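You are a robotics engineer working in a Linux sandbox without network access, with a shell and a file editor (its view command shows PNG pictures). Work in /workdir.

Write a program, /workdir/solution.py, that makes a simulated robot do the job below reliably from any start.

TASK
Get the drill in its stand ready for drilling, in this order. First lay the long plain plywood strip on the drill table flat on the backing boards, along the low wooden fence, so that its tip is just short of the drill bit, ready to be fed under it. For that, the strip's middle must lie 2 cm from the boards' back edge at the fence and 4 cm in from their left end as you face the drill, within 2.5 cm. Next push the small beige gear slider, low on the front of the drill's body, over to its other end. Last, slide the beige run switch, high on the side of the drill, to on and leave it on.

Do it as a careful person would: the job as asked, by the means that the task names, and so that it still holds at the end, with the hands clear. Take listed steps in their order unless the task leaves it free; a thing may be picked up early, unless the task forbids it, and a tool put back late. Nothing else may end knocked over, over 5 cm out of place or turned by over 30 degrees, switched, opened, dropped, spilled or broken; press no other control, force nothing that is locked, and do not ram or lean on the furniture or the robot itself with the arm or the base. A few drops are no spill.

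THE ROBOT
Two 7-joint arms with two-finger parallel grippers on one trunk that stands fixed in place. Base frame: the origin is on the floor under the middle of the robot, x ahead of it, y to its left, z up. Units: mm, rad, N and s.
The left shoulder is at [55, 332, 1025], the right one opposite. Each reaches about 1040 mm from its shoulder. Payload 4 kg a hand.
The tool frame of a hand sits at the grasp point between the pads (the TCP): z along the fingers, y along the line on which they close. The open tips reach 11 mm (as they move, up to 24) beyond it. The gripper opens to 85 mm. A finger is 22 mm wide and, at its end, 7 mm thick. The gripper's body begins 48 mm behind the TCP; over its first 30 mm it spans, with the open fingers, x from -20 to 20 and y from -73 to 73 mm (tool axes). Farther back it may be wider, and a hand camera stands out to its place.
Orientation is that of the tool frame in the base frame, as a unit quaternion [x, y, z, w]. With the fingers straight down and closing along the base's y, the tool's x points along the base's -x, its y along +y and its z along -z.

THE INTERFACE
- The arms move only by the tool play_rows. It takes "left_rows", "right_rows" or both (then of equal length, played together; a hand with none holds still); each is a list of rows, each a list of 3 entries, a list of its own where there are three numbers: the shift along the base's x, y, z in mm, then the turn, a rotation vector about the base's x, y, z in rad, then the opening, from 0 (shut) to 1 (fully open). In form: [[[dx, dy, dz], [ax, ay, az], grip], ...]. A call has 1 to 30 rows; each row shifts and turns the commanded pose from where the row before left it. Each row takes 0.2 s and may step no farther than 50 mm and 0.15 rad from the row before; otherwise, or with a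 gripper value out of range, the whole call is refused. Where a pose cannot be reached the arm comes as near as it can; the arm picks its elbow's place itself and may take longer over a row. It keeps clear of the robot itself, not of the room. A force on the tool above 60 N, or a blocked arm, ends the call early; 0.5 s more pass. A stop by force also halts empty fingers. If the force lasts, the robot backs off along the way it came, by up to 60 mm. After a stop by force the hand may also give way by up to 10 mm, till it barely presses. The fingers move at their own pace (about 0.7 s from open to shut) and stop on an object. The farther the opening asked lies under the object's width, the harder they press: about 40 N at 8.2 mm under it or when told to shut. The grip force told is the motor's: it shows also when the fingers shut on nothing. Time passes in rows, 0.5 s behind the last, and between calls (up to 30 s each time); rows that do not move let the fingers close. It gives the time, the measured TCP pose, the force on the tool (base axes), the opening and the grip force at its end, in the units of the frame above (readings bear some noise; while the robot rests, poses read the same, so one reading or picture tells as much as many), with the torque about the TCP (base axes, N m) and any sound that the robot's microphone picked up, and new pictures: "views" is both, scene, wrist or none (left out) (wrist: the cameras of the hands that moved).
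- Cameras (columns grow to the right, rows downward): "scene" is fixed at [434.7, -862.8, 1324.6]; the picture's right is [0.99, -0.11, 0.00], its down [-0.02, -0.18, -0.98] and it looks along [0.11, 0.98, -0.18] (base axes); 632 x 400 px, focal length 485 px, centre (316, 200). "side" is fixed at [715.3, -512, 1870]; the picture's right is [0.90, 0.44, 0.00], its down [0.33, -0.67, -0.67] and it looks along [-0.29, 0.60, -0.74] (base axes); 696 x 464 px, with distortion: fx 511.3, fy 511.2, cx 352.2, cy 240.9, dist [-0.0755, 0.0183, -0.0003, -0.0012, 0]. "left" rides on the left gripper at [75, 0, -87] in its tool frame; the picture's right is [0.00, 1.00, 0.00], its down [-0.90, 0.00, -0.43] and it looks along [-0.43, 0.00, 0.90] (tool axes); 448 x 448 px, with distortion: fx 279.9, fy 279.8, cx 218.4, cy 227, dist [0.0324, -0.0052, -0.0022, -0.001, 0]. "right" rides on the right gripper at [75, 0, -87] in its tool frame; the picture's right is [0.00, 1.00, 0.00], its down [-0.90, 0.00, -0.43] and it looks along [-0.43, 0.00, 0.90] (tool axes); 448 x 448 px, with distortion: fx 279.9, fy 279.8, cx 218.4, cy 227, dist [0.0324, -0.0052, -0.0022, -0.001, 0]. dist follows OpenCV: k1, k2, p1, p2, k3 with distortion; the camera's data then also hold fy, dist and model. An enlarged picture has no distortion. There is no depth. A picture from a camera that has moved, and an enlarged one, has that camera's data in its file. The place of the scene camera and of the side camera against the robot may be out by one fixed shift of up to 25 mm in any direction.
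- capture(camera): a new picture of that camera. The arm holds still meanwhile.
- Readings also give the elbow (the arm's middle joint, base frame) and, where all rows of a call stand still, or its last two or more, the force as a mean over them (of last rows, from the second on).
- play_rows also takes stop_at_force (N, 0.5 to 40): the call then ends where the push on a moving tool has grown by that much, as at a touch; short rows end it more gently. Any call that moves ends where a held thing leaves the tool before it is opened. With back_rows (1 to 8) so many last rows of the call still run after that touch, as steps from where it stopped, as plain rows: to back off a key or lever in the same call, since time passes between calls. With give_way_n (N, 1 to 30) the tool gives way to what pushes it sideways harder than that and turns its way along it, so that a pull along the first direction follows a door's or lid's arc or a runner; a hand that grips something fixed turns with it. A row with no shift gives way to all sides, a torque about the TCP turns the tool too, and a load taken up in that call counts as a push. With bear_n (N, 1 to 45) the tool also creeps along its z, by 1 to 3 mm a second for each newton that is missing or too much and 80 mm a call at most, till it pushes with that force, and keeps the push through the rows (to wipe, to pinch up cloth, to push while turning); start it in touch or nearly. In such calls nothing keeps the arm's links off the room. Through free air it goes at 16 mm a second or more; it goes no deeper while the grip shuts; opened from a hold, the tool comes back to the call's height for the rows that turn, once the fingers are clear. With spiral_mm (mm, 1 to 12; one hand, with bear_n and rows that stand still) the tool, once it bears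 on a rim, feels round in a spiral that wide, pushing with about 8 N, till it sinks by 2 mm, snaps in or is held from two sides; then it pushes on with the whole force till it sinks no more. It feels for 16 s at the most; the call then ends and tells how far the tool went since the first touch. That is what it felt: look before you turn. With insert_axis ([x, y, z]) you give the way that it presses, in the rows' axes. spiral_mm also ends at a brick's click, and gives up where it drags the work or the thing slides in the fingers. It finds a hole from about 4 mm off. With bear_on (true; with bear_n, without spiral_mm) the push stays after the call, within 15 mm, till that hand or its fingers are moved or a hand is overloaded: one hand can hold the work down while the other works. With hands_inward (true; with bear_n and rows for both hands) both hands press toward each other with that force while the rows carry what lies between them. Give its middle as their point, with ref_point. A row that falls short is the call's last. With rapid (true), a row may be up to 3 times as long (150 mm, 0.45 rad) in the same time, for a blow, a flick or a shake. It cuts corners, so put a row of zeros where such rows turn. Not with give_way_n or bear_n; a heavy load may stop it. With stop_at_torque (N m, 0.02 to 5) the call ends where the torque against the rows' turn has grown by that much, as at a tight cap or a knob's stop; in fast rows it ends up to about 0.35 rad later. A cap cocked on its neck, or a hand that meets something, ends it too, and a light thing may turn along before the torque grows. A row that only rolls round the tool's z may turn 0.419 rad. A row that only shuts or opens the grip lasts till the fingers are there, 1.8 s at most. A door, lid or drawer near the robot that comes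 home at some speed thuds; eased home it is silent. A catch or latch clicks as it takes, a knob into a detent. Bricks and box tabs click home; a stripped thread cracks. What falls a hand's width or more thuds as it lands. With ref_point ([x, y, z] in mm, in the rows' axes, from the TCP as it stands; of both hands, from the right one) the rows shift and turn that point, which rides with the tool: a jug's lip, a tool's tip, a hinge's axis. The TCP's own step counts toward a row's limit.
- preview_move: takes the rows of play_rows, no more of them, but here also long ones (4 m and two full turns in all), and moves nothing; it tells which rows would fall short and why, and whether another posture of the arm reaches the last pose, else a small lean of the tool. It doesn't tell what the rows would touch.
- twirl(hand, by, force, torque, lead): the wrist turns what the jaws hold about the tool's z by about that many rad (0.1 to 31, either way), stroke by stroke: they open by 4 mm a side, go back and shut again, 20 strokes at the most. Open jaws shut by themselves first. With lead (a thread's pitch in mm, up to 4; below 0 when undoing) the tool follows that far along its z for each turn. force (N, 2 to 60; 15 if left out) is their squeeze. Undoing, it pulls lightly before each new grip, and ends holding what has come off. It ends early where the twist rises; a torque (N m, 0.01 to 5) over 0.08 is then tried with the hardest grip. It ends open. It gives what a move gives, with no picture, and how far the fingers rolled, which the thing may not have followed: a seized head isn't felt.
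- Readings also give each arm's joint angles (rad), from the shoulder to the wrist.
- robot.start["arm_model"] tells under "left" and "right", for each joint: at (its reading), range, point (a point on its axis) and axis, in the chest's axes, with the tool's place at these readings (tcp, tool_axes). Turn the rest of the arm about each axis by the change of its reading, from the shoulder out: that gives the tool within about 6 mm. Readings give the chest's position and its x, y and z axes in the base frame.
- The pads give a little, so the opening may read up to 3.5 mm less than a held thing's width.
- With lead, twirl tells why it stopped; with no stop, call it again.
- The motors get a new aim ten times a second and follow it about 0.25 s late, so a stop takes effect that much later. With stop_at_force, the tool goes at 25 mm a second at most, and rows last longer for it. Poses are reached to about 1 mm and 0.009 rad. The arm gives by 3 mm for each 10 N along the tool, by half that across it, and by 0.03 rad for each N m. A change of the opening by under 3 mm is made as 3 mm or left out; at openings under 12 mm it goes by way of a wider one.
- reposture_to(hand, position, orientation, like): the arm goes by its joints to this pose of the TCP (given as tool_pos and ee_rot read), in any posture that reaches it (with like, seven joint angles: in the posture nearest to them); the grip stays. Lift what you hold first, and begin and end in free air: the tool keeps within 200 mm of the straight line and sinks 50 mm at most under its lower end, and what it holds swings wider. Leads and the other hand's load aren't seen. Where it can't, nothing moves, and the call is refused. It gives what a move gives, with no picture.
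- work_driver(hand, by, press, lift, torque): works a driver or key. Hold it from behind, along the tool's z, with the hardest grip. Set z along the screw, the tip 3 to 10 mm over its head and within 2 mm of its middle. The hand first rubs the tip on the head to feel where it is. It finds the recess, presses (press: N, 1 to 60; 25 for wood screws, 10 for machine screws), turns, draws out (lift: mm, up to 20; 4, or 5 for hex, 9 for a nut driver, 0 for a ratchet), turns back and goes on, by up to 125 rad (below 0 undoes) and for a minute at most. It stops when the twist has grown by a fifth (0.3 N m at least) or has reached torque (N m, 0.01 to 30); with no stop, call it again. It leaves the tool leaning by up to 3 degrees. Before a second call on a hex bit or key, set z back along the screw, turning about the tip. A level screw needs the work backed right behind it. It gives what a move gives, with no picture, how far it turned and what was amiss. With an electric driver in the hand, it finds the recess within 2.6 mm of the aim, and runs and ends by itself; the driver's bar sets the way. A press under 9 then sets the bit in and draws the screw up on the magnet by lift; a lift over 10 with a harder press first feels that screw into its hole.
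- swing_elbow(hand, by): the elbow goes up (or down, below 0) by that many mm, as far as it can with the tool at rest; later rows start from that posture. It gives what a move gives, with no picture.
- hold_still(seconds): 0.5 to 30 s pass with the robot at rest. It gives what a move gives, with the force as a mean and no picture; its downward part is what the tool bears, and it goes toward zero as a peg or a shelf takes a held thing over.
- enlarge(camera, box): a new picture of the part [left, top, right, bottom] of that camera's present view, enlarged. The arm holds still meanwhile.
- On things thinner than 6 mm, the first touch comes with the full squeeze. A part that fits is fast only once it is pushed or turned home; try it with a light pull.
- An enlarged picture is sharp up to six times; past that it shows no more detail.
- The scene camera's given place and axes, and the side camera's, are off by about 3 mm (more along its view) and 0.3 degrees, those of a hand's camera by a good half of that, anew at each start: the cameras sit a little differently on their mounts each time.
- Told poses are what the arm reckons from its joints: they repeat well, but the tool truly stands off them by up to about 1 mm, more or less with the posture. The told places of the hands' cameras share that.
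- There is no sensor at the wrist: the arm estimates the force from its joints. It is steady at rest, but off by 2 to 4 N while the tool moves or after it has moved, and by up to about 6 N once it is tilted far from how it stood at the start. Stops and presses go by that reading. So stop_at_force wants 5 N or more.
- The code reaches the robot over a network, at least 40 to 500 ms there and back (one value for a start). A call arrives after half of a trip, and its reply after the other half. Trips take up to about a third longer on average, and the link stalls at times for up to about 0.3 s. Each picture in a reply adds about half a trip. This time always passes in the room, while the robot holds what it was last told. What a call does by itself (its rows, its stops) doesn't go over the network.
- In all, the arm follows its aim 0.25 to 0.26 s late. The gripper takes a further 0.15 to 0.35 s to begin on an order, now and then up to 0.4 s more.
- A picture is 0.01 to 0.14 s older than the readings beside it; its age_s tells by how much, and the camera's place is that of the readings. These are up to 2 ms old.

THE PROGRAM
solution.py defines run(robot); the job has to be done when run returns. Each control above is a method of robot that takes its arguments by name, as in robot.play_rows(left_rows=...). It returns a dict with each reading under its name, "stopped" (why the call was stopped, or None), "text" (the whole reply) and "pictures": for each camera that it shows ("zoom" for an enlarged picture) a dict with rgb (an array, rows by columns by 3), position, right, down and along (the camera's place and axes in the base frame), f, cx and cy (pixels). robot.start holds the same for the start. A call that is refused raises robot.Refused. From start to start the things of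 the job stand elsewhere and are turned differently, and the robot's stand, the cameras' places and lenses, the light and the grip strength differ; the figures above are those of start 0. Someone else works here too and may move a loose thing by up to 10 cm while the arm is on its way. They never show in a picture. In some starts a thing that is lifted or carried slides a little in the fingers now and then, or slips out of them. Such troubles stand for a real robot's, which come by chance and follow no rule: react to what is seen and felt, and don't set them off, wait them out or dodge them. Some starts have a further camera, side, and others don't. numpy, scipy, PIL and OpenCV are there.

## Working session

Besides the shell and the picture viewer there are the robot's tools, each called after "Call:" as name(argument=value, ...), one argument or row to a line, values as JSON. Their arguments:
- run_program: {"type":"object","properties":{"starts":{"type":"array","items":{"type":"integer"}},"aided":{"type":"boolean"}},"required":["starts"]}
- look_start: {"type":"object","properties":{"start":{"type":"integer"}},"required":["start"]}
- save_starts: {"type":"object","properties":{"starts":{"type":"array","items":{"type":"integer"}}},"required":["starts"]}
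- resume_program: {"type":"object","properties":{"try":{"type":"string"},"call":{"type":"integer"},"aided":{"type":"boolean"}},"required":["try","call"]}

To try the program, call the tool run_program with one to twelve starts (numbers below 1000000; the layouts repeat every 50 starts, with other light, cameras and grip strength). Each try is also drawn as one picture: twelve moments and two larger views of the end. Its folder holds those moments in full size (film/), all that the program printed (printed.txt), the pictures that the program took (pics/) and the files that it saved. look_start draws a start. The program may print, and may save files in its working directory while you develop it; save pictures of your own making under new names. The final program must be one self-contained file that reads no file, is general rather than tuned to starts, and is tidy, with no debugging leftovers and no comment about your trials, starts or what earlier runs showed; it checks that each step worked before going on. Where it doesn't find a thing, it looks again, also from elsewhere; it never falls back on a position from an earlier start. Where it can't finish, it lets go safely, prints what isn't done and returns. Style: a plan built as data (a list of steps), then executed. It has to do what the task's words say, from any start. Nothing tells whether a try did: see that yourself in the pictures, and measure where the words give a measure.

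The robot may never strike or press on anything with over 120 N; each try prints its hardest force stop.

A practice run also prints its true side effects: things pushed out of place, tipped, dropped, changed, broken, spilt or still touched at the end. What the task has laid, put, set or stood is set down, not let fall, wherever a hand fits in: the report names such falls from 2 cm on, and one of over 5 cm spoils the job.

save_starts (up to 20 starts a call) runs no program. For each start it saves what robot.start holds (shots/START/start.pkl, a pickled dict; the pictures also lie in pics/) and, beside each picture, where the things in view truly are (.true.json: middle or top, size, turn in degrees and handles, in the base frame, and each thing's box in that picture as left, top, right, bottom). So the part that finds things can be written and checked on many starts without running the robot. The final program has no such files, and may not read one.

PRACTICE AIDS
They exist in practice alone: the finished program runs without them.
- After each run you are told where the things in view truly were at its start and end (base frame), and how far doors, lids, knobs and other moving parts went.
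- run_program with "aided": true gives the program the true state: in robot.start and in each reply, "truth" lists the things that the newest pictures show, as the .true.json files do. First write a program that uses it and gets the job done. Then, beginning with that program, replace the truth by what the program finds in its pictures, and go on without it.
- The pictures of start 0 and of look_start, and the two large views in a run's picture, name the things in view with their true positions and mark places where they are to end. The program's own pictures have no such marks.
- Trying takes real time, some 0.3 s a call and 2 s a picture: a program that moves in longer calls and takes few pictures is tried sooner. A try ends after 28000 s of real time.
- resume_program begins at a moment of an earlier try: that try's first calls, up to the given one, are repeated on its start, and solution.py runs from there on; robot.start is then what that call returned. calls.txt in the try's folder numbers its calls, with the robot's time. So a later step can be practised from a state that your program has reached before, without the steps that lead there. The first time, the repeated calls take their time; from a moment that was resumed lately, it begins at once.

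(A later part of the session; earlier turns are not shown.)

```bash
cd /workdir; cat dev/master.py
```

```text
"""Gets the drill ready: lays the strip along the fence, shifts the gear slider, slides the run switch to on.

The left hand does the work and its camera the looking. The drill station is found first. All later places are in
its frame (mm): the origin lies on the floor under the bit, x runs to the right along the fence, y to the back, z up.
"""
import itertools
from dataclasses import dataclass

import cv2
import numpy as np
from scipy.spatial.transform import Rotation

HAND = "left"
RIGHT, BACK, UP = np.eye(3)


class Unfinished(Exception):
    """A step of the plan cannot be brought to its end."""


# Geometry

def unit(vector):
    return np.asarray(vector, float) / np.linalg.norm(vector)


def turned(yaw):
    cos, sin = np.cos(yaw), np.sin(yaw)
    return np.array([[cos, -sin, 0], [sin, cos, 0], [0, 0, 1]])


def turn_between(axes, goal):
    return Rotation.from_matrix(goal @ axes.T).as_rotvec()


def tool_axes(fingers, camera_side):
    """The tool's axes, as columns, with the fingers along one direction and the camera toward another."""
    z = unit(fingers)
    x = unit(camera_side - z * (camera_side @ z))
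    return np.c_[x, np.cross(z, x), z]


def lattice(xs, ys, zs):
    return np.array(list(itertools.product(xs, ys, zs)), float)


def plane(origin, first, firsts, second, seconds):
    return origin + firsts[:, None, None] * first + seconds[None, :, None] * second


@dataclass(frozen=True)
class Placement:
    """A frame that is shifted level and turned about the vertical."""
    x: float = 0.0
    y: float = 0.0
    yaw: float = 0.0

    @property
    def origin(self):
        return np.array([self.x, self.y, 0.0])

    @property
    def axes(self):
        return turned(self.yaw)

    def outer(self, points):
        return np.asarray(points, float) @ self.axes.T + self.origin

    def inner(self, points):
        return (np.asarray(points, float) - self.origin) @ self.axes


# The build of the station, the strip and the knobs

TABLE_TOP, BOARD_TOP, FENCE_TOP = 825.0, 843.0, 893.0
BOARDS_LEFT, BOARDS_BACK, FENCE_LEFT = -317.8, 21.3, -268.0

# One end, other end, height. The brighter side lies to the left of the way from the one end to the other.
STATION_EDGES = [
    ((-277.7, -205.3), (222.3, -205.3), TABLE_TOP),                  # table: front
    ((222.3, -205.3), (222.3, -50), TABLE_TOP),                      # table: right
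    ((-277.7, -120), (-277.7, -205.3), TABLE_TOP),                   # table: left, before the boards
    ((-277.7, 190), (-277.7, 60), TABLE_TOP),                        # table: left, behind the fence
    ((-127.5, -125), (-127.5, -205), TABLE_TOP),                     # left track: ruler
    ((-115.3, -205), (-115.3, -125), TABLE_TOP),                     # left track: slot
    ((-98.3, -125), (-98.3, -205), TABLE_TOP),
    ((124.5, -205), (124.5, -125), TABLE_TOP),                       # right track: slot
    ((141.0, -125), (141.0, -205), TABLE_TOP),
    ((BOARDS_LEFT, BOARDS_BACK), (BOARDS_LEFT, -115.7), BOARD_TOP),  # boards: left
    ((-150, BOARDS_BACK), (BOARDS_LEFT, BOARDS_BACK), BOARD_TOP),    # boards: back
]

STRIP_LENGTH, STRIP_WIDTH, STRIP_TOP = 533.0, 38.0, BOARD_TOP + 15
STRIP_GOAL = Placement(BOARDS_LEFT + 40, BOARDS_BACK - 20)
STRIP_AIM = Placement(STRIP_GOAL.x - 2, STRIP_GOAL.y - 4.5)  # a hair off the bit and the fence
GRIP_HEIGHT, LIFT = BOARD_TOP + 25, 11.0
FINGERS_DOWN = tool_axes(-UP, -RIGHT)

# Pairs of places from which the hand's camera overlooks the table; later pairs serve for a second look.
OUTLOOKS = np.array([
    [(-430, -20, 1090), (-420, -140, 1090)],
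    [(-470, 10, 1160), (-450, -170, 1160)],
    [(-330, -10, 1080), (-330, -160, 1080)],
], float)

DRILL_FRONT = unit([0.437, -0.899, 0])
DRILL_LEFT = np.cross(DRILL_FRONT, UP)


@dataclass(frozen=True)
class Knob:
    """A beige knob that slides on the drill's body, and how the shut fingers stand to push it."""
    home: np.ndarray       # middle of its face at the first end
    outward: np.ndarray
    way: np.ndarray        # from the first end to the second
    travel: float
    size: tuple            # along the way, across it
    either_end: bool       # whether it goes to whichever end it is not at, or always to the second
    axes: np.ndarray       # of the tool
    edge: np.ndarray       # middle of the fingertips' upper edge, in the tool frame


GEAR_SLIDER = Knob(
    home=45.5 * DRILL_FRONT + 1092 * UP, outward=DRILL_FRONT, way=UP, travel=22, size=(16, 28), either_end=True,
    axes=tool_axes(-DRILL_FRONT - 0.3 * DRILL_LEFT - 0.09 * UP, UP), edge=np.array([11.0, 0, 24]))
RUN_SWITCH = Knob(
    home=41 * DRILL_LEFT - 8 * DRILL_FRONT + 1237 * UP, outward=DRILL_LEFT, way=-DRILL_FRONT, travel=16,
    size=(8.5, 16.5), either_end=False,
    axes=tool_axes(-DRILL_LEFT - 0.5 * UP, -UP), edge=np.array([-11.0, 0, 24]))
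SHUT_TIPS = lattice((-11, 11), (-7, 7), (24,))


# Seeing

def gripper_parts(width):
    """Groups of points in the tool frame whose convex hulls cover the gripper at this opening."""
    half, tip = width / 2, 26 - 13 * (width / 85) ** 2
    parts = [lattice((-20, 40), (-35, 35), (-75, -65))]
    for side in (-1, 1):
        pad = lattice((-13, 13), (side * (half - 2), side * (half + 10)), (tip - 42, tip))
        knuckle = lattice((-16, 16), (side * (half + 2), side * (half + 24)), (tip - 38,))
        links = lattice((-20, 20), (side * max(half - 22, 0), side * 75), (-62,))
        parts += [np.vstack([pad, knuckle]), np.vstack([links, knuckle])]
    return parts


class View:
    """A hand camera's picture, with the gripper blanked out, that can be read at points of some frame."""

    def __init__(self, reading, frame=Placement(), hand=HAND):
        picture = reading["pictures"][hand]
        self.position = frame.inner(picture["position"])
        self.axes = np.array([picture[key] for key in ("right", "down", "along")]) @ frame.axes
        self.focal = np.array([picture["f"], picture.get("fy", picture["f"])])
        self.centre = np.array([picture["cx"], picture["cy"]])
        self.dist = picture.get("dist", np.zeros(5))
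        self.image = np.log(np.asarray(picture["rgb"], np.float32) + 10)
        tool = Rotation.from_quat(reading[hand + "_ee_rot"])
        blank = np.zeros(self.image.shape[:2], np.uint8)
        for part in gripper_parts(reading[hand + "_gripper_width"]):
            pixels = self.pixels(frame.inner(tool.apply(part) + reading[hand + "_tool_pos"]))
            cv2.fillConvexPoly(blank, cv2.convexHull(pixels.astype(np.int32)), 1)
        self.image[blank > 0] = np.nan

    def pixels(self, points):
        local = (points - self.position) @ self.axes.T
        x, y = np.moveaxis(np.clip(local[..., :2] / np.maximum(local[..., 2:], 1e-3), -2, 2), -1, 0)
        k1, k2, p1, p2, k3 = self.dist
        r = x * x + y * y
        gain = 1 + r * (k1 + r * (k2 + r * k3))
        bent = [x * gain + 2 * p1 * x * y + p2 * (r + 2 * x * x), y * gain + p1 * (r + 2 * y * y) + 2 * p2 * x * y]
        return (np.stack(bent, -1) * self.focal + self.centre).astype(np.float32)

    def colours(self, points):
        """Logarithmic colours at a two-dimensional array of points; NaN where they are out of sight."""
        return cv2.remap(self.image, self.pixels(points), None, cv2.INTER_LINEAR, borderValue=(np.nan,) * 3)


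def box_mean(field, rows, columns):
    return cv2.blur(np.nan_to_num(field), (int(columns) | 1, int(rows) | 1), borderType=cv2.BORDER_CONSTANT)


def difference(field, shift, axis):
    return np.roll(field, -shift, axis) - np.roll(field, shift, axis)


def station_points(spacing):
    """Evenly spaced points on the station's edges, each with the way to its brighter side and its edge's number."""
    points, normals, numbers = [], [], []
    for number, (one, other, z) in enumerate(STATION_EDGES):
        start, span = np.array([*one, z]), np.array([*np.subtract(other, one), 0])
        count = round(np.linalg.norm(span) / spacing)
        points += [start + span * (i + 0.5) / count for i in range(count)]
        normals += [np.cross(UP, unit(span))] * count
        numbers += [number] * count
    return np.array(points), np.array(normals), np.array(numbers)


def guess_station(view, reach=560, cell=4.0, count=6):
    """The placements, of any turn, at which the station's edges agree best with a picture."""
    points, normals, _ = station_points(12)
    middle = points.mean(0) * [1, 1, 0]
    points = points - middle
    ahead = view.position + view.axes[2] * min((view.position[2] - TABLE_TOP) / max(-view.axes[2, 2], 0.1), 700)
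    rim, size = int(np.linalg.norm(points[:, :2], axis=1).max() / cell) + 1, int(2 * reach / cell)
    steps = (np.arange(size + 2 * rim) - rim) * cell - reach
    slopes = {}
    for z in set(points[:, 2]):
        grey = view.colours(plane(np.array([*ahead[:2], z]), RIGHT, steps, BACK, steps)).mean(-1)
        slope = np.nan_to_num(np.stack(np.gradient(cv2.GaussianBlur(grey, (3, 3), 0)), -1))
        slopes[z] = cv2.GaussianBlur(slope / (np.linalg.norm(slope, axis=-1, keepdims=True) + 0.04), (3, 3), 0)
    found = []
    for yaw in np.radians(np.arange(-180, 180, 2)):
        axes, total, rises = turned(yaw), np.zeros((size, size), np.float32), {}
        for point, normal in zip(points @ axes.T, (normals @ axes.T).astype(np.float32)):
            kind, slope = (point[2], *normal), slopes[point[2]]
            if kind not in rises:
                rises[kind] = slope[..., 0] * normal[0] + slope[..., 1] * normal[1]
            i, j = np.rint(point[:2] / cell).astype(int) + rim
            total += rises[kind][i:i + size, j:j + size]
        best = np.array(np.unravel_index(total.argmax(), total.shape))
        found.append((total.max(), Placement(*(ahead[:2] + steps[best + rim] - (axes @ middle)[:2]), yaw)))
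    scores = np.array([score for score, _ in found])
    peaks = np.flatnonzero(scores >= np.maximum(np.roll(scores, 1), np.roll(scores, -1)))
    return [found[i][1] for i in peaks[np.argsort(-scores[peaks])][:count]]


def edge_offsets(view, points, normals, reach):
    """How far along each normal the picture steps most from dark to bright, and by what share (NaN if unseen)."""
    across = np.arange(-reach - 1.5, reach + 1.75, 0.5)
    lines = points[:, None] + across[None, :, None] * normals[:, None]
    along = np.cross(normals, UP)[:, None]
    grey = np.mean([np.exp(view.colours(lines + shift * along)).mean(-1) for shift in (-2, 0, 2)], 0)
    rise = (grey[:, 6:] - grey[:, :-6]) / grey.max(1, keepdims=True)
    strength, rise = rise.max(1), np.nan_to_num(rise)
    near = np.abs(np.arange(rise.shape[1]) - rise.argmax(1)[:, None]) <= 5
    weight = near * np.maximum(rise - 0.6 * rise.max(1, keepdims=True), 0) + 1e-9
    return weight @ across[3:-3] / weight.sum(1), strength


def fit_station(views, station):
    """Snaps the station's edges onto pictures. Gives how many edges show less how many fail to, and the placement."""
    model, model_normals, numbers = station_points(6)
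    for reach in (9, 6, 5):
        points, normals = station.outer(model), model_normals @ station.axes.T
        offsets, strengths = np.concatenate([edge_offsets(view, points, normals, reach) for view in views], 1)
        moves = np.tile(np.c_[normals[:, :2], np.cross(points - station.origin, normals)[:, 2] / 200], (len(views), 1))
        trust, change = np.clip(np.nan_to_num(strengths) / 0.12 - 0.2, 0, 1), np.zeros(3)
        for scale in (reach, reach / 2, reach / 4, 1.0):
            weighted = moves.T * trust / (1 + ((offsets - moves @ change) / scale) ** 2)
            change = np.linalg.solve(weighted @ moves + 0.1 * np.eye(3), weighted @ offsets)
        station = Placement(station.x + change[0], station.y + change[1], station.yaw + change[2] / 200)
    numbers = np.tile(numbers, len(views))
    seen = np.bincount(numbers, np.isfinite(strengths))
    matched = np.bincount(numbers, (np.abs(offsets - moves @ change) < 3) & (np.nan_to_num(strengths) > 0.04))
    return np.sum((2 * matched - seen) / np.maximum(seen, 6)), station


def strip_evidence(colours, cell):
    """For a strip with its middle at each cell: how strongly its front, back and left edges show, how strongly
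    edges along it and across it show on its top, and what share of it is in sight."""
    length, width = STRIP_LENGTH / cell[0], STRIP_WIDTH / cell[1]
    across = difference(cv2.GaussianBlur(colours, (1, int(20 / cell[0]) | 1), 0), max(1, round(1.2 / cell[1])), 1)
    along = difference(cv2.GaussianBlur(colours, (int(10 / cell[1]) | 1, 1), 0), max(1, round(1.5 / cell[0])), 0)
    side, cross = np.linalg.norm(across, axis=-1), np.linalg.norm(along, axis=-1)
    sides = box_mean(side / (side + 0.12), length, 1)
    ends = box_mean(along.mean(-1) / (cross + 0.3), 1, 0.8 * width)
    return np.stack([
        np.roll(sides, round(width / 2), 1),
        np.roll(sides, -round(width / 2), 1),
        np.roll(ends, round(length / 2), 0),
        box_mean(sides, 1, 0.75 * width),
        box_mean(np.clip(cross - 0.06, 0, 1), length - 14 / cell[0], 0.75 * width),
        box_mean(np.isfinite(side).astype(np.float32), length, width),
    ])


def match_strip(views, guess, reach, turns, cell):
    """The strip's best placement about a guess, with how clearly its sides and its left end show there."""
    inner = np.rint(np.divide(reach, cell)).astype(int)
    rim = np.ceil((np.array([STRIP_LENGTH, STRIP_WIDTH]) / 2 + 10) / cell).astype(int)
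    alongs, acrosses = (np.arange(-count, count + 1) * step for count, step in zip(inner + rim, cell))
    matches = []
    for yaw in guess.yaw + np.radians(turns):
        axes = turned(yaw)
        grid = plane(guess.origin + STRIP_TOP * UP, axes[:, 0], alongs, axes[:, 1], acrosses)
        evidence = np.mean([strip_evidence(view.colours(grid), cell) for view in views], 0)
        front, back, end, grain, crossed, seen = evidence[:, rim[0]:-rim[0], rim[1]:-rim[1]]
        score = (front + back - grain) / 2 + end / 4 - 4 * crossed
        sides = (np.minimum(front, back) - grain) / np.maximum(seen, 0.1)
        best = np.unravel_index(score.argmax(), score.shape)
        strip = Placement(*grid[best[0] + rim[0], best[1] + rim[1], :2], yaw)
        matches.append((score[best], strip, sides[best], end[best]))
    return max(matches, key=lambda match: match[0])[1:]


def find_strip(views):
    """Searches the whole table for the strip."""
    rough = match_strip(views, Placement(-170, -70), (200, 140), np.arange(-45, 46), (4.0, 2.0))[0]
    strip, sides, end = match_strip(views, rough, (8, 5), np.linspace(-1.4, 1.4, 15), (1.0, 0.5))
    return strip if sides > 0.28 and end > 0.08 else None


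def strip_still_at(view, strip):
    found, sides, _ = match_strip([view], strip, (0, 10), np.linspace(-3, 3, 21), (1.0, 0.5))
    return sides > 0.28 and abs(strip.inner(found.origin)[1]) < 5 and abs(found.yaw - strip.yaw) < np.radians(1.2)


def find_knob(view, knob, cell=0.5, reach=12):
    """The middle of the knob's face: a patch of its size, on its track, that is brighter than all around it."""
< truncated lines 312-317 >
...n(-1)
    grey = np.nan_to_num(grey - np.median(np.nan_to_num(grey)))
    share = length * width / ((length + 16) * (width + 16))
    contrast = (box_mean(grey, length, width) - box_mean(grey, length + 16, width + 16)) / (1 - share)
    contrast *= (np.abs(alongs - knob.travel / 2) < knob.travel / 2 + reach)[:, None] & (np.abs(acrosses) < reach)
    best = np.unravel_index(contrast.argmax(), contrast.shape)
    return grid[best] if contrast[best] > 0.5 else None


# Moving

def room_to_station(points):
    """How far points keep from the drill in its stand, from the table, and from the wall behind them."""
    x, y, z = points.T
    beside = np.hypot(x, y - np.clip(y, 0, 190)) - 60
    above = z - 1300 - 5 * np.maximum(y - 90, 0)
    stand = np.hypot(np.maximum(beside, 0), np.maximum(above, 0))
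    return np.min([stand, z - FENCE_TOP, 300 - y])


class Linkage:
    """The arm's kinematics in the station frame, to choose postures by."""

    HAND_POINTS = np.array([(0, 0, 10), (0, 55, -20), (0, -55, -20), (85, 0, -87)], float)

    def __init__(self, start, station):
        model, chest = start["arm_model"][HAND], np.array(start["chest axes"])
        self.rest, self.limits = np.array(model["at"]), np.array(model["range"]).T
        self.pivots = station.inner(np.array(model["point"]) @ chest + start["chest position"])
        self.spindles = np.array([unit(axis) for axis in model["axis"]]) @ chest @ station.axes
        self.tcp = station.inner(np.array(model["tcp"]) @ chest + start["chest position"])
        self.tool = (np.array(model["tool_axes"]) @ chest @ station.axes).T

    def forward(self, joints):
        """The TCP, the tool's axes, and the joints' pivots and axes."""
        turn, shift, pivots, spindles = np.eye(3), np.zeros(3), [], []
        turns = Rotation.from_rotvec(self.spindles * (joints - self.rest)[:, None]).as_matrix()
        for pivot, spindle, joint_turn in zip(self.pivots, self.spindles, turns):
            pivots.append(turn @ pivot + shift)
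            spindles.append(turn @ spindle)
            turn = turn @ joint_turn
            shift = pivots[-1] - turn @ pivot
        return turn @ self.tcp + shift, turn @ self.tool, np.array(pivots), np.array(spindles)

    def solve(self, position, axes, joints):
        for _ in range(50):
            tcp, tool, pivots, spindles = self.forward(joints)
            error = np.r_[(position - tcp) / 300, turn_between(tool, axes)]
            if np.linalg.norm(error) < 2e-3:
                return joints
            jacobian = np.vstack([np.cross(spindles, tcp - pivots).T / 300, spindles.T])
            change = jacobian.T @ np.linalg.solve(jacobian @ jacobian.T + 1e-3 * np.eye(6), error)
            joints = joints + change * min(1, 0.4 / np.abs(change).max())
            joints = np.clip((joints + np.pi) % (2 * np.pi) - np.pi, *self.limits)
        return None

    def clearance(self, joints):
        tcp, tool, pivots, _ = self.forward(joints)
        links = np.vstack([np.linspace(pivots[3], pivots[5], 5), np.linspace(pivots[5], tcp - 60 * tool[:, 2], 4)])
        return min(room_to_station(links) - 60, room_to_station(self.HAND_POINTS @ tool.T + tcp) - 25)

    def postures(self, now, positions, axes):
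        """Joints for the first position, best first: safe to swing to, with room to go on to the other positions."""
        rated = []
        for seed in [now, *np.random.default_rng(0).uniform(*(0.8 * self.limits), (100, 7))]:
            first = self.solve(positions[0], axes, seed)
            if first is None:
                continue
            chain = [first] + [self.solve(position, axes, first) for position in positions[1:]]
            if any(joints is None for joints in chain):
                continue
            chain = np.array(chain)
            margin = min((chain - self.limits[0]).min(), (self.limits[1] - chain).min(), np.abs(chain[:, 5]).min())
            elbow = min(self.forward(joints)[2][3, 2] for joints in chain) - self.pivots[1, 2]
            clearance = min(self.clearance(joints) for joints in np.linspace(now, first, 20))
            if elbow > 50 and clearance > 25:
                comfort = 2 * min(margin, 0.5) + min(clearance, 80) / 80 + min(elbow, 250) / 500
                rated.append((comfort - np.linalg.norm(first - now) / 20, first))
        return [joints for _, joints in sorted(rated, key=lambda entry: -entry[0])]


class Hand:
    """The working hand, moved in the station frame (the base frame until the station is found)."""

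    def __init__(self, robot):
        self.robot = robot
        self.reading = robot.start
        self.station = Placement()
        self.opening = 85.0
        self.loaded = False

    @property
    def position(self):
        return self.station.inner(self.reading[HAND + "_tool_pos"])

    @property
    def axes(self):
        return self.station.axes.T @ Rotation.from_quat(self.reading[HAND + "_ee_rot"]).as_matrix()

    @property
    def holds_strip(self):
        return self.loaded and abs(self.reading[HAND + "_gripper_width"] - STRIP_WIDTH) < 5

    def play(self, count=1, shift=(0, 0, 0), turn=(0, 0, 0), **options):
        row = [[float(x) for x in shift], [float(x) for x in turn], self.opening / 85]
        self.reading = self.robot.play_rows(**{HAND + "_rows": [row] * count}, **options)

    def move(self, position, axes=None, step=35.0, guard=None):
        """Goes straight to a pose; with a guard, only until it pushes that hard. Tells whether it got there."""
        shift = self.station.axes @ (position - self.position)
        turn = self.station.axes @ turn_between(self.axes, self.axes if axes is None else axes)
        count = int(np.ceil(max(np.linalg.norm(shift) / step, np.linalg.norm(turn) / min(step / 200, 0.12), 1)))
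        options = {"stop_at_force": guard} if guard else {}
        for done in range(0, count, 30):
            self.play(min(count - done, 30), shift / count, turn / count, **options)
            if self.reading["stopped"]:
                return False
        return np.linalg.norm(position - self.position) < 8

    def travel(self, position, axes=None, step=35.0):
        """A move through free air, which has to arrive."""
        if not self.move(position, axes, step):
            raise Unfinished(self.reading["stopped"] or "a place is out of the arm's reach")

    def swing(self, positions, axes):
        """Takes a new posture at the first position, one that suits all of them."""
        now = np.array(self.reading[HAND + "_joint angles"])
        for joints in Linkage(self.robot.start, self.station).postures(now, positions, axes)[:6]:
            try:
                self.reading = self.robot.reposture_to(
                    hand=HAND, position=self.station.outer(positions[0]).tolist(), like=joints.tolist(),
                    orientation=Rotation.from_matrix(self.station.axes @ axes).as_quat().tolist())
            except self.robot.Refused:
                continue
            if self.reading["stopped"]:
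                raise Unfinished(self.reading["stopped"])
            return
        raise Unfinished("the arm has no safe posture for it")

    def set_opening(self, opening):
        self.opening = opening
        self.play()

    def look(self):
        self.play(views="wrist")
        return self.reading


# The steps

def searching_views(hand):
    """The hands' pictures at the start, then more from higher up with the hand turned this way and that."""
    yield [View(hand.reading, hand=side) for side in ("left", "right")]
    above, axes = hand.position + 120 * UP, hand.axes
    for yaw in np.radians([0, 45, 90, -45, -90]):
        hand.move(above, turned(yaw) @ axes)
        yield [View(hand.look())]


def locate_station(hand):
    for views in searching_views(hand):
        fits = [fit_station(views, guess) for view in views for guess in guess_station(view)]
        agreement, station = max(fits, key=lambda fit: fit[0])
        if agreement > 4:
            hand.station = station
            hand.swing([*OUTLOOKS[0][::-1], (-170, -100, GRIP_HEIGHT), (-300, 0, GRIP_HEIGHT)], FINGERS_DOWN)
            return
    raise Unfinished("the drill table is nowhere to be seen")


def survey(hand):
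    """Looks down on the table from two sides, corrects the station's placement and gives the strip's."""
    hand.opening = 85.0
    for outlooks in OUTLOOKS:
        readings = []
        for outlook in outlooks:
            hand.travel(outlook, FINGERS_DOWN)
            readings.append(hand.look())
        agreement, station = fit_station([View(reading) for reading in readings], hand.station)
        if agreement > 4:
            hand.station = station
            strip = find_strip([View(reading, station) for reading in readings])
            if strip:
                return strip
    raise Unfinished("the strip is not to be seen on the drill table")


def strip_in_place(strip, tolerance, degrees):
    return np.linalg.norm(strip.origin - STRIP_GOAL.origin) < tolerance and abs(strip.yaw) < np.radians(degrees)


def choose_grip(strip):
    """The grip nearest to the strip's middle, in its own frame, that keeps the hand off the fence and the drill."""
    footprint = lattice((-20, 20), np.linspace(-60, 60, 13), (0,))
    for along in range(-25, -240, -5):
        grip = np.array([along, 0, GRIP_HEIGHT])
        x, y, _ = strip.outer(footprint + grip).T
        if x.max() < -105 and np.all((x < FENCE_LEFT - 10) | (y < BOARDS_BACK - 6)):
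            return grip
    raise Unfinished("there is no room to grip the strip")


def take_strip(hand, strip, grip):
    """Grips the strip, unless it is no longer where it was seen."""
    spot, axes = strip.outer(grip), strip.axes @ FINGERS_DOWN
    hand.opening = STRIP_WIDTH + 26
    hand.travel(spot + 90 * UP, axes)
    for height in (25, 0):
        if not hand.move(spot + height * UP, axes, step=5, guard=8):
            return False
        if not strip_still_at(View(hand.look(), hand.station), strip):
            return False
    hand.set_opening(STRIP_WIDTH - 13)
    hand.loaded = True
    return hand.holds_strip


def carry_strip(hand, strip, grip):
    """Carries the strip low over the boards, its tip round the bit. Ends early at a touch or a slip."""
    short = STRIP_AIM.x - 10
    route = [
        (strip, LIFT),
        (Placement(strip.x, strip.y, min(strip.yaw, 0)), LIFT),
        (Placement(short, np.clip(strip.y, -45, STRIP_AIM.y)), LIFT),
        (Placement(short, STRIP_AIM.y), LIFT),
        (STRIP_AIM, 4),
    ]
    for placement, height in route:
        spot = placement.outer(grip) + height * UP
        way = spot - hand.position
        arrived = hand.move(spot, placement.axes @ FINGERS_DOWN, step=5, guard=8)
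        if not hand.holds_strip:
            return
        if not arrived:
            hand.move(hand.position - 4 * unit(way), step=2)
            return


def let_go(hand):
    """Sets down the strip if it is in the fingers, opens them and draws the hand back along them."""
    if hand.holds_strip:
        hand.move(np.array([*hand.position[:2], GRIP_HEIGHT - 1]), step=1.5, guard=6)
    if hand.loaded:
        hand.set_opening(STRIP_WIDTH + 16)
        hand.loaded = False
    hand.move(hand.position - 80 * hand.axes[:, 2], step=15)


def lay_strip(hand):
    strip = survey(hand)
    for attempt in range(8):
        if strip_in_place(strip, *((11, 1.5) if attempt < 3 else (18, 3))):
            return
        grip = choose_grip(strip)
        if take_strip(hand, strip, grip):
            carry_strip(hand, strip, grip)
        let_go(hand)
        strip = survey(hand)
    if not strip_in_place(strip, 22, 5):
        raise Unfinished("the strip does not come to lie along the fence")


def stand_off(knob):
    return knob.home + knob.way * knob.travel / 2 - 165 * knob.axes[:, 2]


def sight_knob(hand, knob):
    for aside in ((0, 0, 0), (0, 25, 30), (-20, -25, 30)):
        hand.travel(stand_off(knob) + knob.axes @ aside, knob.axes)
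        face = find_knob(View(hand.look(), hand.station), knob)
        if face is not None:
            return face
    raise Unfinished("the knob is not to be seen")


def push_knob(hand, knob, face, way, distance):
    """Feels for the knob's face with the fingertips, dips them in behind the knob and pushes it to its stop."""
    tips = (SHUT_TIPS - knob.edge) @ knob.axes.T
    over = face + 3 * UP - knob.axes @ knob.edge - knob.outward * (tips @ knob.outward).min()
    hand.travel(over + 30 * knob.outward, knob.axes, step=20)
    if hand.move(over + 10 * knob.outward, knob.axes, step=4, guard=8):
        missed = hand.move(over - 7 * knob.outward, knob.axes, step=1.2, guard=6)
        depth = (hand.position - over) @ knob.outward
        hand.move(over + (depth + 5) * knob.outward, knob.axes, step=4)
        gap = 6
        run_up = gap + knob.size[0] / 2 + (tips @ way).max() + 3 * UP @ way
        behind = over - run_up * way + (depth - 6) * knob.outward
        if not missed and hand.move(behind + 11 * knob.outward, knob.axes, step=5, guard=8):
            if not hand.move(behind, knob.axes, step=1.5, guard=6):
                behind += ((hand.position - behind) @ knob.outward + 1.5) * knob.outward
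                hand.move(behind, knob.axes)
            hand.move(behind + (gap + distance + 4) * way, knob.axes, step=1.5, guard=12)
            hand.move(hand.position - 8 * way + 2 * knob.outward, step=4)
    hand.move(hand.position + 30 * knob.outward, step=10)


def slide_knob(hand, knob):
    ends = [knob.home + knob.way * along - knob.axes @ knob.edge for along in (-25, knob.travel)]
    hand.swing([stand_off(knob) - 25 * knob.axes[:, 2], *ends], knob.axes)
    hand.set_opening(0.0)
    first = face = sight_knob(hand, knob)
    at_second_end = (first - knob.home) @ knob.way > knob.travel / 2
    if at_second_end and not knob.either_end:
        return
    way = -knob.way if at_second_end else knob.way
    for _ in range(4):
        push_knob(hand, knob, face, way, knob.travel - (face - first) @ way)
        face = sight_knob(hand, knob)
        if (face - first) @ way > knob.travel - 2.5:
            return
    raise Unfinished("the knob does not reach its end")


PLAN = [
    ("find the drill station", locate_station, ()),
    ("lay the strip along the fence", lay_strip, ()),
    ("push the gear slider to its other end", slide_knob, (GEAR_SLIDER,)),
    ("slide the run switch to on", slide_knob, (RUN_SWITCH,)),
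]


def run(robot):
    hand = Hand(robot)
    for number, (_, step, arguments) in enumerate(PLAN):
        try:
            step(hand, *arguments)
        except (Unfinished, robot.Refused) as trouble:
            let_go(hand)
            print(f"Not done ({trouble}): " + "; ".join(name for name, _, _ in PLAN[number:]) + ".")
            return
    print("Done: the strip lies along the fence, the gear slider is at its other end and the drill is on.")
```

```bash
cd /workdir; cat dev/logtail.py; cat dev/mk.sh; cat dev/t9.py; ls; ls dev
```

```text
# ---- practice logging
_log = open("log.txt", "w")
def _say(*a): print(*a, file=_log, flush=True)
_move = Hand.move
def move(self, position, axes=None, step=35.0, guard=None):
    ok = _move(self, position, axes, step, guard); r = self.reading
    heard = [l for l in r["text"].split("\n") if "heard" in l or "reach" in l]
    _say(" move", np.round(position, 1), "err", np.round(self.position - position, 1), "g", guard, "ok" if ok else (r["stopped"] or "short")[:75],
         "F", np.round(np.array(r["left_contact_force"]) @ self.station.axes, 1), "w", r["left_gripper_width"], "t", r["clock"], *heard)
    return ok
Hand.move = move
_swing = Hand.swing
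def swing(self, *a):
    _swing(self, *a); _say("swing", self.reading["left_joint angles"], self.reading["clock"])
Hand.swing = swing
def _wrap(name, show):
    f = globals()[name]
    def g(*a, **k):
        r = f(*a, **k); show(r, *a); return r
    globals()[name] = g
_P = lambda p: "(%.1f %.1f %.2f)" % (p.x, p.y, np.degrees(p.yaw))
_wrap("match_strip", lambda r, v, g, reach, *a: reach[0] < 100 and _say("strip" if reach[0] else "near", _P(r[0]), "%.2f %.2f" % r[1:]))
_wrap("fit_station", lambda r, *a: r[0] > 2 and _say("station", "%.1f" % r[0], _P(r[1])))
_wrap("find_knob", lambda r, v, k: _say("knob", None if r is None else np.round([(r - k.home) @ k.way, (r - k.home) @ np.cross(k.outward, k.way)], 1)))
_wrap("choose_grip", lambda r, s: _say("grip", r[0]))
_postures = Linkage.postures
def postures(self, now, *a):
    r = _postures(self, now, *a); _say("postures", len(r), "from", now); return r
Linkage.postures = postures
_run = run
class _Spy:
    def __init__(s, r): s._r = r
    def __getattr__(s, n): return getattr(s._r, n)
    def reposture_to(s, **k):
        try: return s._r.reposture_to(**k)
        except s._r.Refused as e: _say("REFUSED", np.round(k["like"], 2), e); raise
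def run(robot): _run(_Spy(robot))
#!/bin/bash
cd /workdir; if [ "$1" = log ]; then cat dev/master.py dev/logtail.py $2 > solution.py; else cp dev/master.py solution.py; fi
from master import *
import common as C
st=C.load(8); S,o=C.station(8); L=Linkage(st,Placement(o[0],o[1],np.arctan2(S[1,0],S[0,0])))
now=L.postures(np.array(st['left_joint angles']),OUTLOOKS[0][::-1],FINGERS_DOWN)[0]
k=GEAR_SLIDER; ends=[k.home+k.way*a-k.axes@k.edge for a in(-25,k.travel)]
print(k.axes.round(2),stand_off(k),ends); print(len(L.postures(now,[stand_off(k)-25*k.axes[:,2],*ends],k.axes)))
dev
pics
runs
shots
solution.py
start0
__pycache__
a.png
b.png
collect1.py
common.py
data.py
explib.py
kin.py
logtail.py
m_left.png
m_scene.png
m_side.png
man.py
man2.py
master.py
mk.sh
mont.py
p1.py
p2.py
p3.py
p4.py
prof.py
prof2.py
rv.py
show.png
show.py
summ.py
t1.py
t2.py
t3.py
t4.py
t5.py
t6.py
t7.py
t8.py
t9.py
```

```bash
cd /workdir; sed -n 305,325p dev/master.py; cat dev/common.py; ls runs; tail -30 runs/$(ls runs | tail -1)/log.txt
```

```text
    found, sides, _ = match_strip([view], strip, (0, 10), np.linspace(-3, 3, 21), (1.0, 0.5))
    return sides > 0.28 and abs(strip.inner(found.origin)[1]) < 5 and abs(found.yaw - strip.yaw) < np.radians(1.2)


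def find_knob(view, knob, cell=0.5, reach=12):
    """The middle of the knob's face: a patch of its size, on its track, that is brighter than all around it."""
    across = np.cross(knob.outward, knob.way)
    length, width = np.divide(knob.size, cell)
    alongs = np.arange(-reach - 25, knob.travel + reach + 25, cell)
    acrosses = np.arange(-reach - 25, reach + 25, cell)
    grid = plane(knob.home, knob.way, alongs, across, acrosses)
    grey = view.colours(grid).mean(-1)
    grey = np.nan_to_num(grey - np.median(np.nan_to_num(grey)))
    share = length * width / ((length + 16) * (width + 16))
    contrast = (box_mean(grey, length, width) - box_mean(grey, length + 16, width + 16)) / (1 - share)
    contrast *= (np.abs(alongs - knob.travel / 2) < knob.travel / 2 + reach)[:, None] & (np.abs(acrosses) < reach)
    best = np.unravel_index(contrast.argmax(), contrast.shape)
    return grid[best] if contrast[best] > 0.5 else None


# Moving
import pickle, json, glob, numpy as np, cv2
def load(s): return pickle.load(open(f'/workdir/shots/{s}/start.pkl','rb'))
def truth(s):
    T={}
    for f in glob.glob(f'/workdir/shots/{s}/pics/*.true.json'):
        for t in json.load(open(f))['things']: T.setdefault(t['name'],t)
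    return T
from scipy.spatial.transform import Rotation as Rot
def loadpic(f):
    p=json.load(open(f.replace('.png','.json'))); p={k:(np.array(v) if isinstance(v,list) else v) for k,v in p.items()}
    p['rgb']=cv2.imread(f)[:,:,::-1].copy(); return p
def project(p,X):
    d=np.asarray(X,float)-p['position']; z=d@p['along']; x=d@p['right']/z; y=d@p['down']/z
    if p.get('dist') is not None:
        k1,k2,p1,p2,k3=p['dist']; r=x*x+y*y; g=1+r*(k1+r*(k2+r*k3))
        x,y=x*g+2*p1*x*y+p2*(r+2*x*x),y*g+p1*(r+2*y*y)+2*p2*x*y
    return np.stack([p['cx']+p['f']*x,p['cy']+p.get('fy',p['f'])*y],-1)
def ray(p,uv):
    K=np.array([[p['f'],0,p['cx']],[0,p.get('fy',p['f']),p['cy']],[0,0,1.]])
    n=cv2.undistortPoints(np.array(uv,float).reshape(-1,1,2),K,np.array(p.get('dist',[0]*5),float)).reshape(-1,2)
    d=n[:,:1]*p['right']+n[:,1:]*p['down']+p['along']; return d/np.linalg.norm(d,axis=1)[:,None]
def station(s):
    b=truth(s%50 if s%50<40 else 0)['support board']; S=Rot.from_rotvec([0,0,np.radians(b['yaw'])]).as_matrix()
    return S,np.array([*b['centre'][:2],0])-S@[-232.2,-47.2,0]
def tostation(p,S,o):
    q=dict(p); q['position']=S.T@(p['position']-o)
    for k in('right','down','along'): q[k]=S.T@p[k]
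    return q
def rect(p,O,a,b,ra,rb,res):
    A,B=np.meshgrid(np.arange(*ra,res),np.arange(*rb,res)[::-1])
    X=np.array(O)+A[...,None]*np.array(a)+B[...,None]*np.array(b)
    uv=project(p,X).astype(np.float32)
    return cv2.remap(p['rgb'],uv[...,0],uv[...,1],cv2.INTER_CUBIC)
def grid(im,ra,rb,res,step,col=(0,255,255)):
    im=im[:,:,::-1].copy(); H=im.shape[0]
    for a in np.arange(np.ceil(ra[0]/step)*step,ra[1],step):
        x=int(round((a-ra[0])/res)); cv2.putText(im,'%g'%a,(x+2,12),0,0.4,(0,255,0),1)
        for b in np.arange(np.ceil(rb[0]/step)*step,rb[1],step):
            y=H-1-int(round((b-rb[0])/res)); cv2.drawMarker(im,(x,y),(255,0,0),cv2.MARKER_CROSS,7,1)
    for b in np.arange(np.ceil(rb[0]/step)*step,rb[1],step):
        y=H-1-int(round((b-rb[0])/res)); cv2.putText(im,'%g'%b,(2,y-2),0,0.4,(0,255,0),1)
    return im
003_start0
004_start0
005_start0
006_start1
006_start11
006_start12
006_start13
006_start2
006_start3
006_start4
006_start5
006_start6
006_start7
006_start8
006_start9
007_start12
007_start13
007_start15
007_start2
007_start21
007_start7
008_start7
009_start12
009_start13
009_start2
009_start21
010_start40
011_start41
012_start41
swing [0.377, 0.129, 0.649, 1.6, -0.079, 1.438, -1.873] 15.5
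 move [-430.  -20. 1090.] err [-0.5  0.1 -0.1] g None ok F [-0.2  0.4 -1.5] w 85.1 t 17.0
 move [-420. -140. 1090.] err [ 0.1 -0.4 -0.3] g None ok F [-0.4  1.6 -1.2] w 85.1 t 19.4
station 6.8 (762.3 121.4 -56.60)
strip (-148.0 -99.0 -0.20) 0.75 0.49
grip -25.0
 move [-173.   -98.9  958. ] err [-0.3  1.2  1.2] g None ok F [-0.4  0.7 -1.5] w 64.3 t 25.0
 move [-173.   -98.9  893. ] err [ 1.2 -1.8  0.3] g 8 ok F [ 0.2  2.7 -0.9] w 64.3 t 29.2
near (-148.0 -99.5 -0.20) 0.57 0.00
 move [-173.   -98.9  868. ] err [-0.5  0.2 -0.3] g 8 ok F [-0.5  0.9 -0.9] w 64.3 t 32.4
near (-148.0 -99.5 -0.50) 0.55 0.00
 move [-173.   -98.9  879. ] err [ 0.5  0.7 -0.2] g 8 ok F [ 0.9  0.7 -3.3] w 38.1 t 36.4
 move [-173.   -98.9  879. ] err [ 0.1 -0.4  0.1] g 8 ok F [ 1.2  1.  -3. ] w 38.1 t 37.2
 move [-314.8  -45.   879. ] err [-1.4 -0.8  0.9] g 8 ok F [ 1.8  1.3 -4.1] w 38.1 t 44.8
 move [-314.8   -3.2  879. ] err [-0.6 -0.9 -0.9] g 8 ok F [-0.2 -0.3 -3.4] w 38.1 t 47.2
 move [-304.8   -3.2  872. ] err [0.9 0.6 0.3] g 8 ok F [-0.   0.1 -3.4] w 38.1 t 48.5
 move [-303.9   -2.6  867. ] err [-0.5  0.3  0.5] g 6 ok F [ 0.5  0.2 -1.5] w 38.1 t 50.1
 move [-304.6   -2.4  947.5] err [ 0.5 -0.6 -0.2] g None ok F [-1.1 -0.2 -1.1] w 54.4 t 53.7
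 move [-430.  -20. 1090.] err [-0.6 -0.5  0.3] g None ok F [-0.9  1.  -1.6] w 85.1 t 55.7
 move [-420. -140. 1090.] err [-0.3  0.9 -0.3] g None ok F [ 1.1  1.7 -2.3] w 85.1 t 58.2
station 6.2 (762.1 121.6 -56.64)
strip (-279.0 -4.0 0.20) 0.72 0.40
postures 25 from [ 0.281  0.119  0.539  1.604 -0.061  1.436 -1.89 ]
REFUSED [-1.87 -1.11 -2.44  0.82  0.87  1.5  -1.76] it found no way there; nothing moved
REFUSED [-1.86 -1.11 -2.4   0.82  0.83  1.49 -1.75] it found no way there; nothing moved
REFUSED [-1.85 -1.12 -2.38  0.82  0.82  1.48 -1.74] it found no way there; nothing moved
REFUSED [-1.78 -1.21 -2.03  0.81  0.5   1.4  -1.61] it found no way there; nothing moved
REFUSED [-1.89 -1.09 -2.52  0.82 -2.21 -1.52  1.36] it found no way there; nothing moved
REFUSED [-1.75 -1.27 -1.84  0.81  0.31  1.37 -1.53] it found no way there; nothing moved
 move [-420.  -139.1 1169.7] err [-0.  -0.8  0.1] g None ok F [-0.6  0.5 -2.5] w 85.1 t 64.2
```

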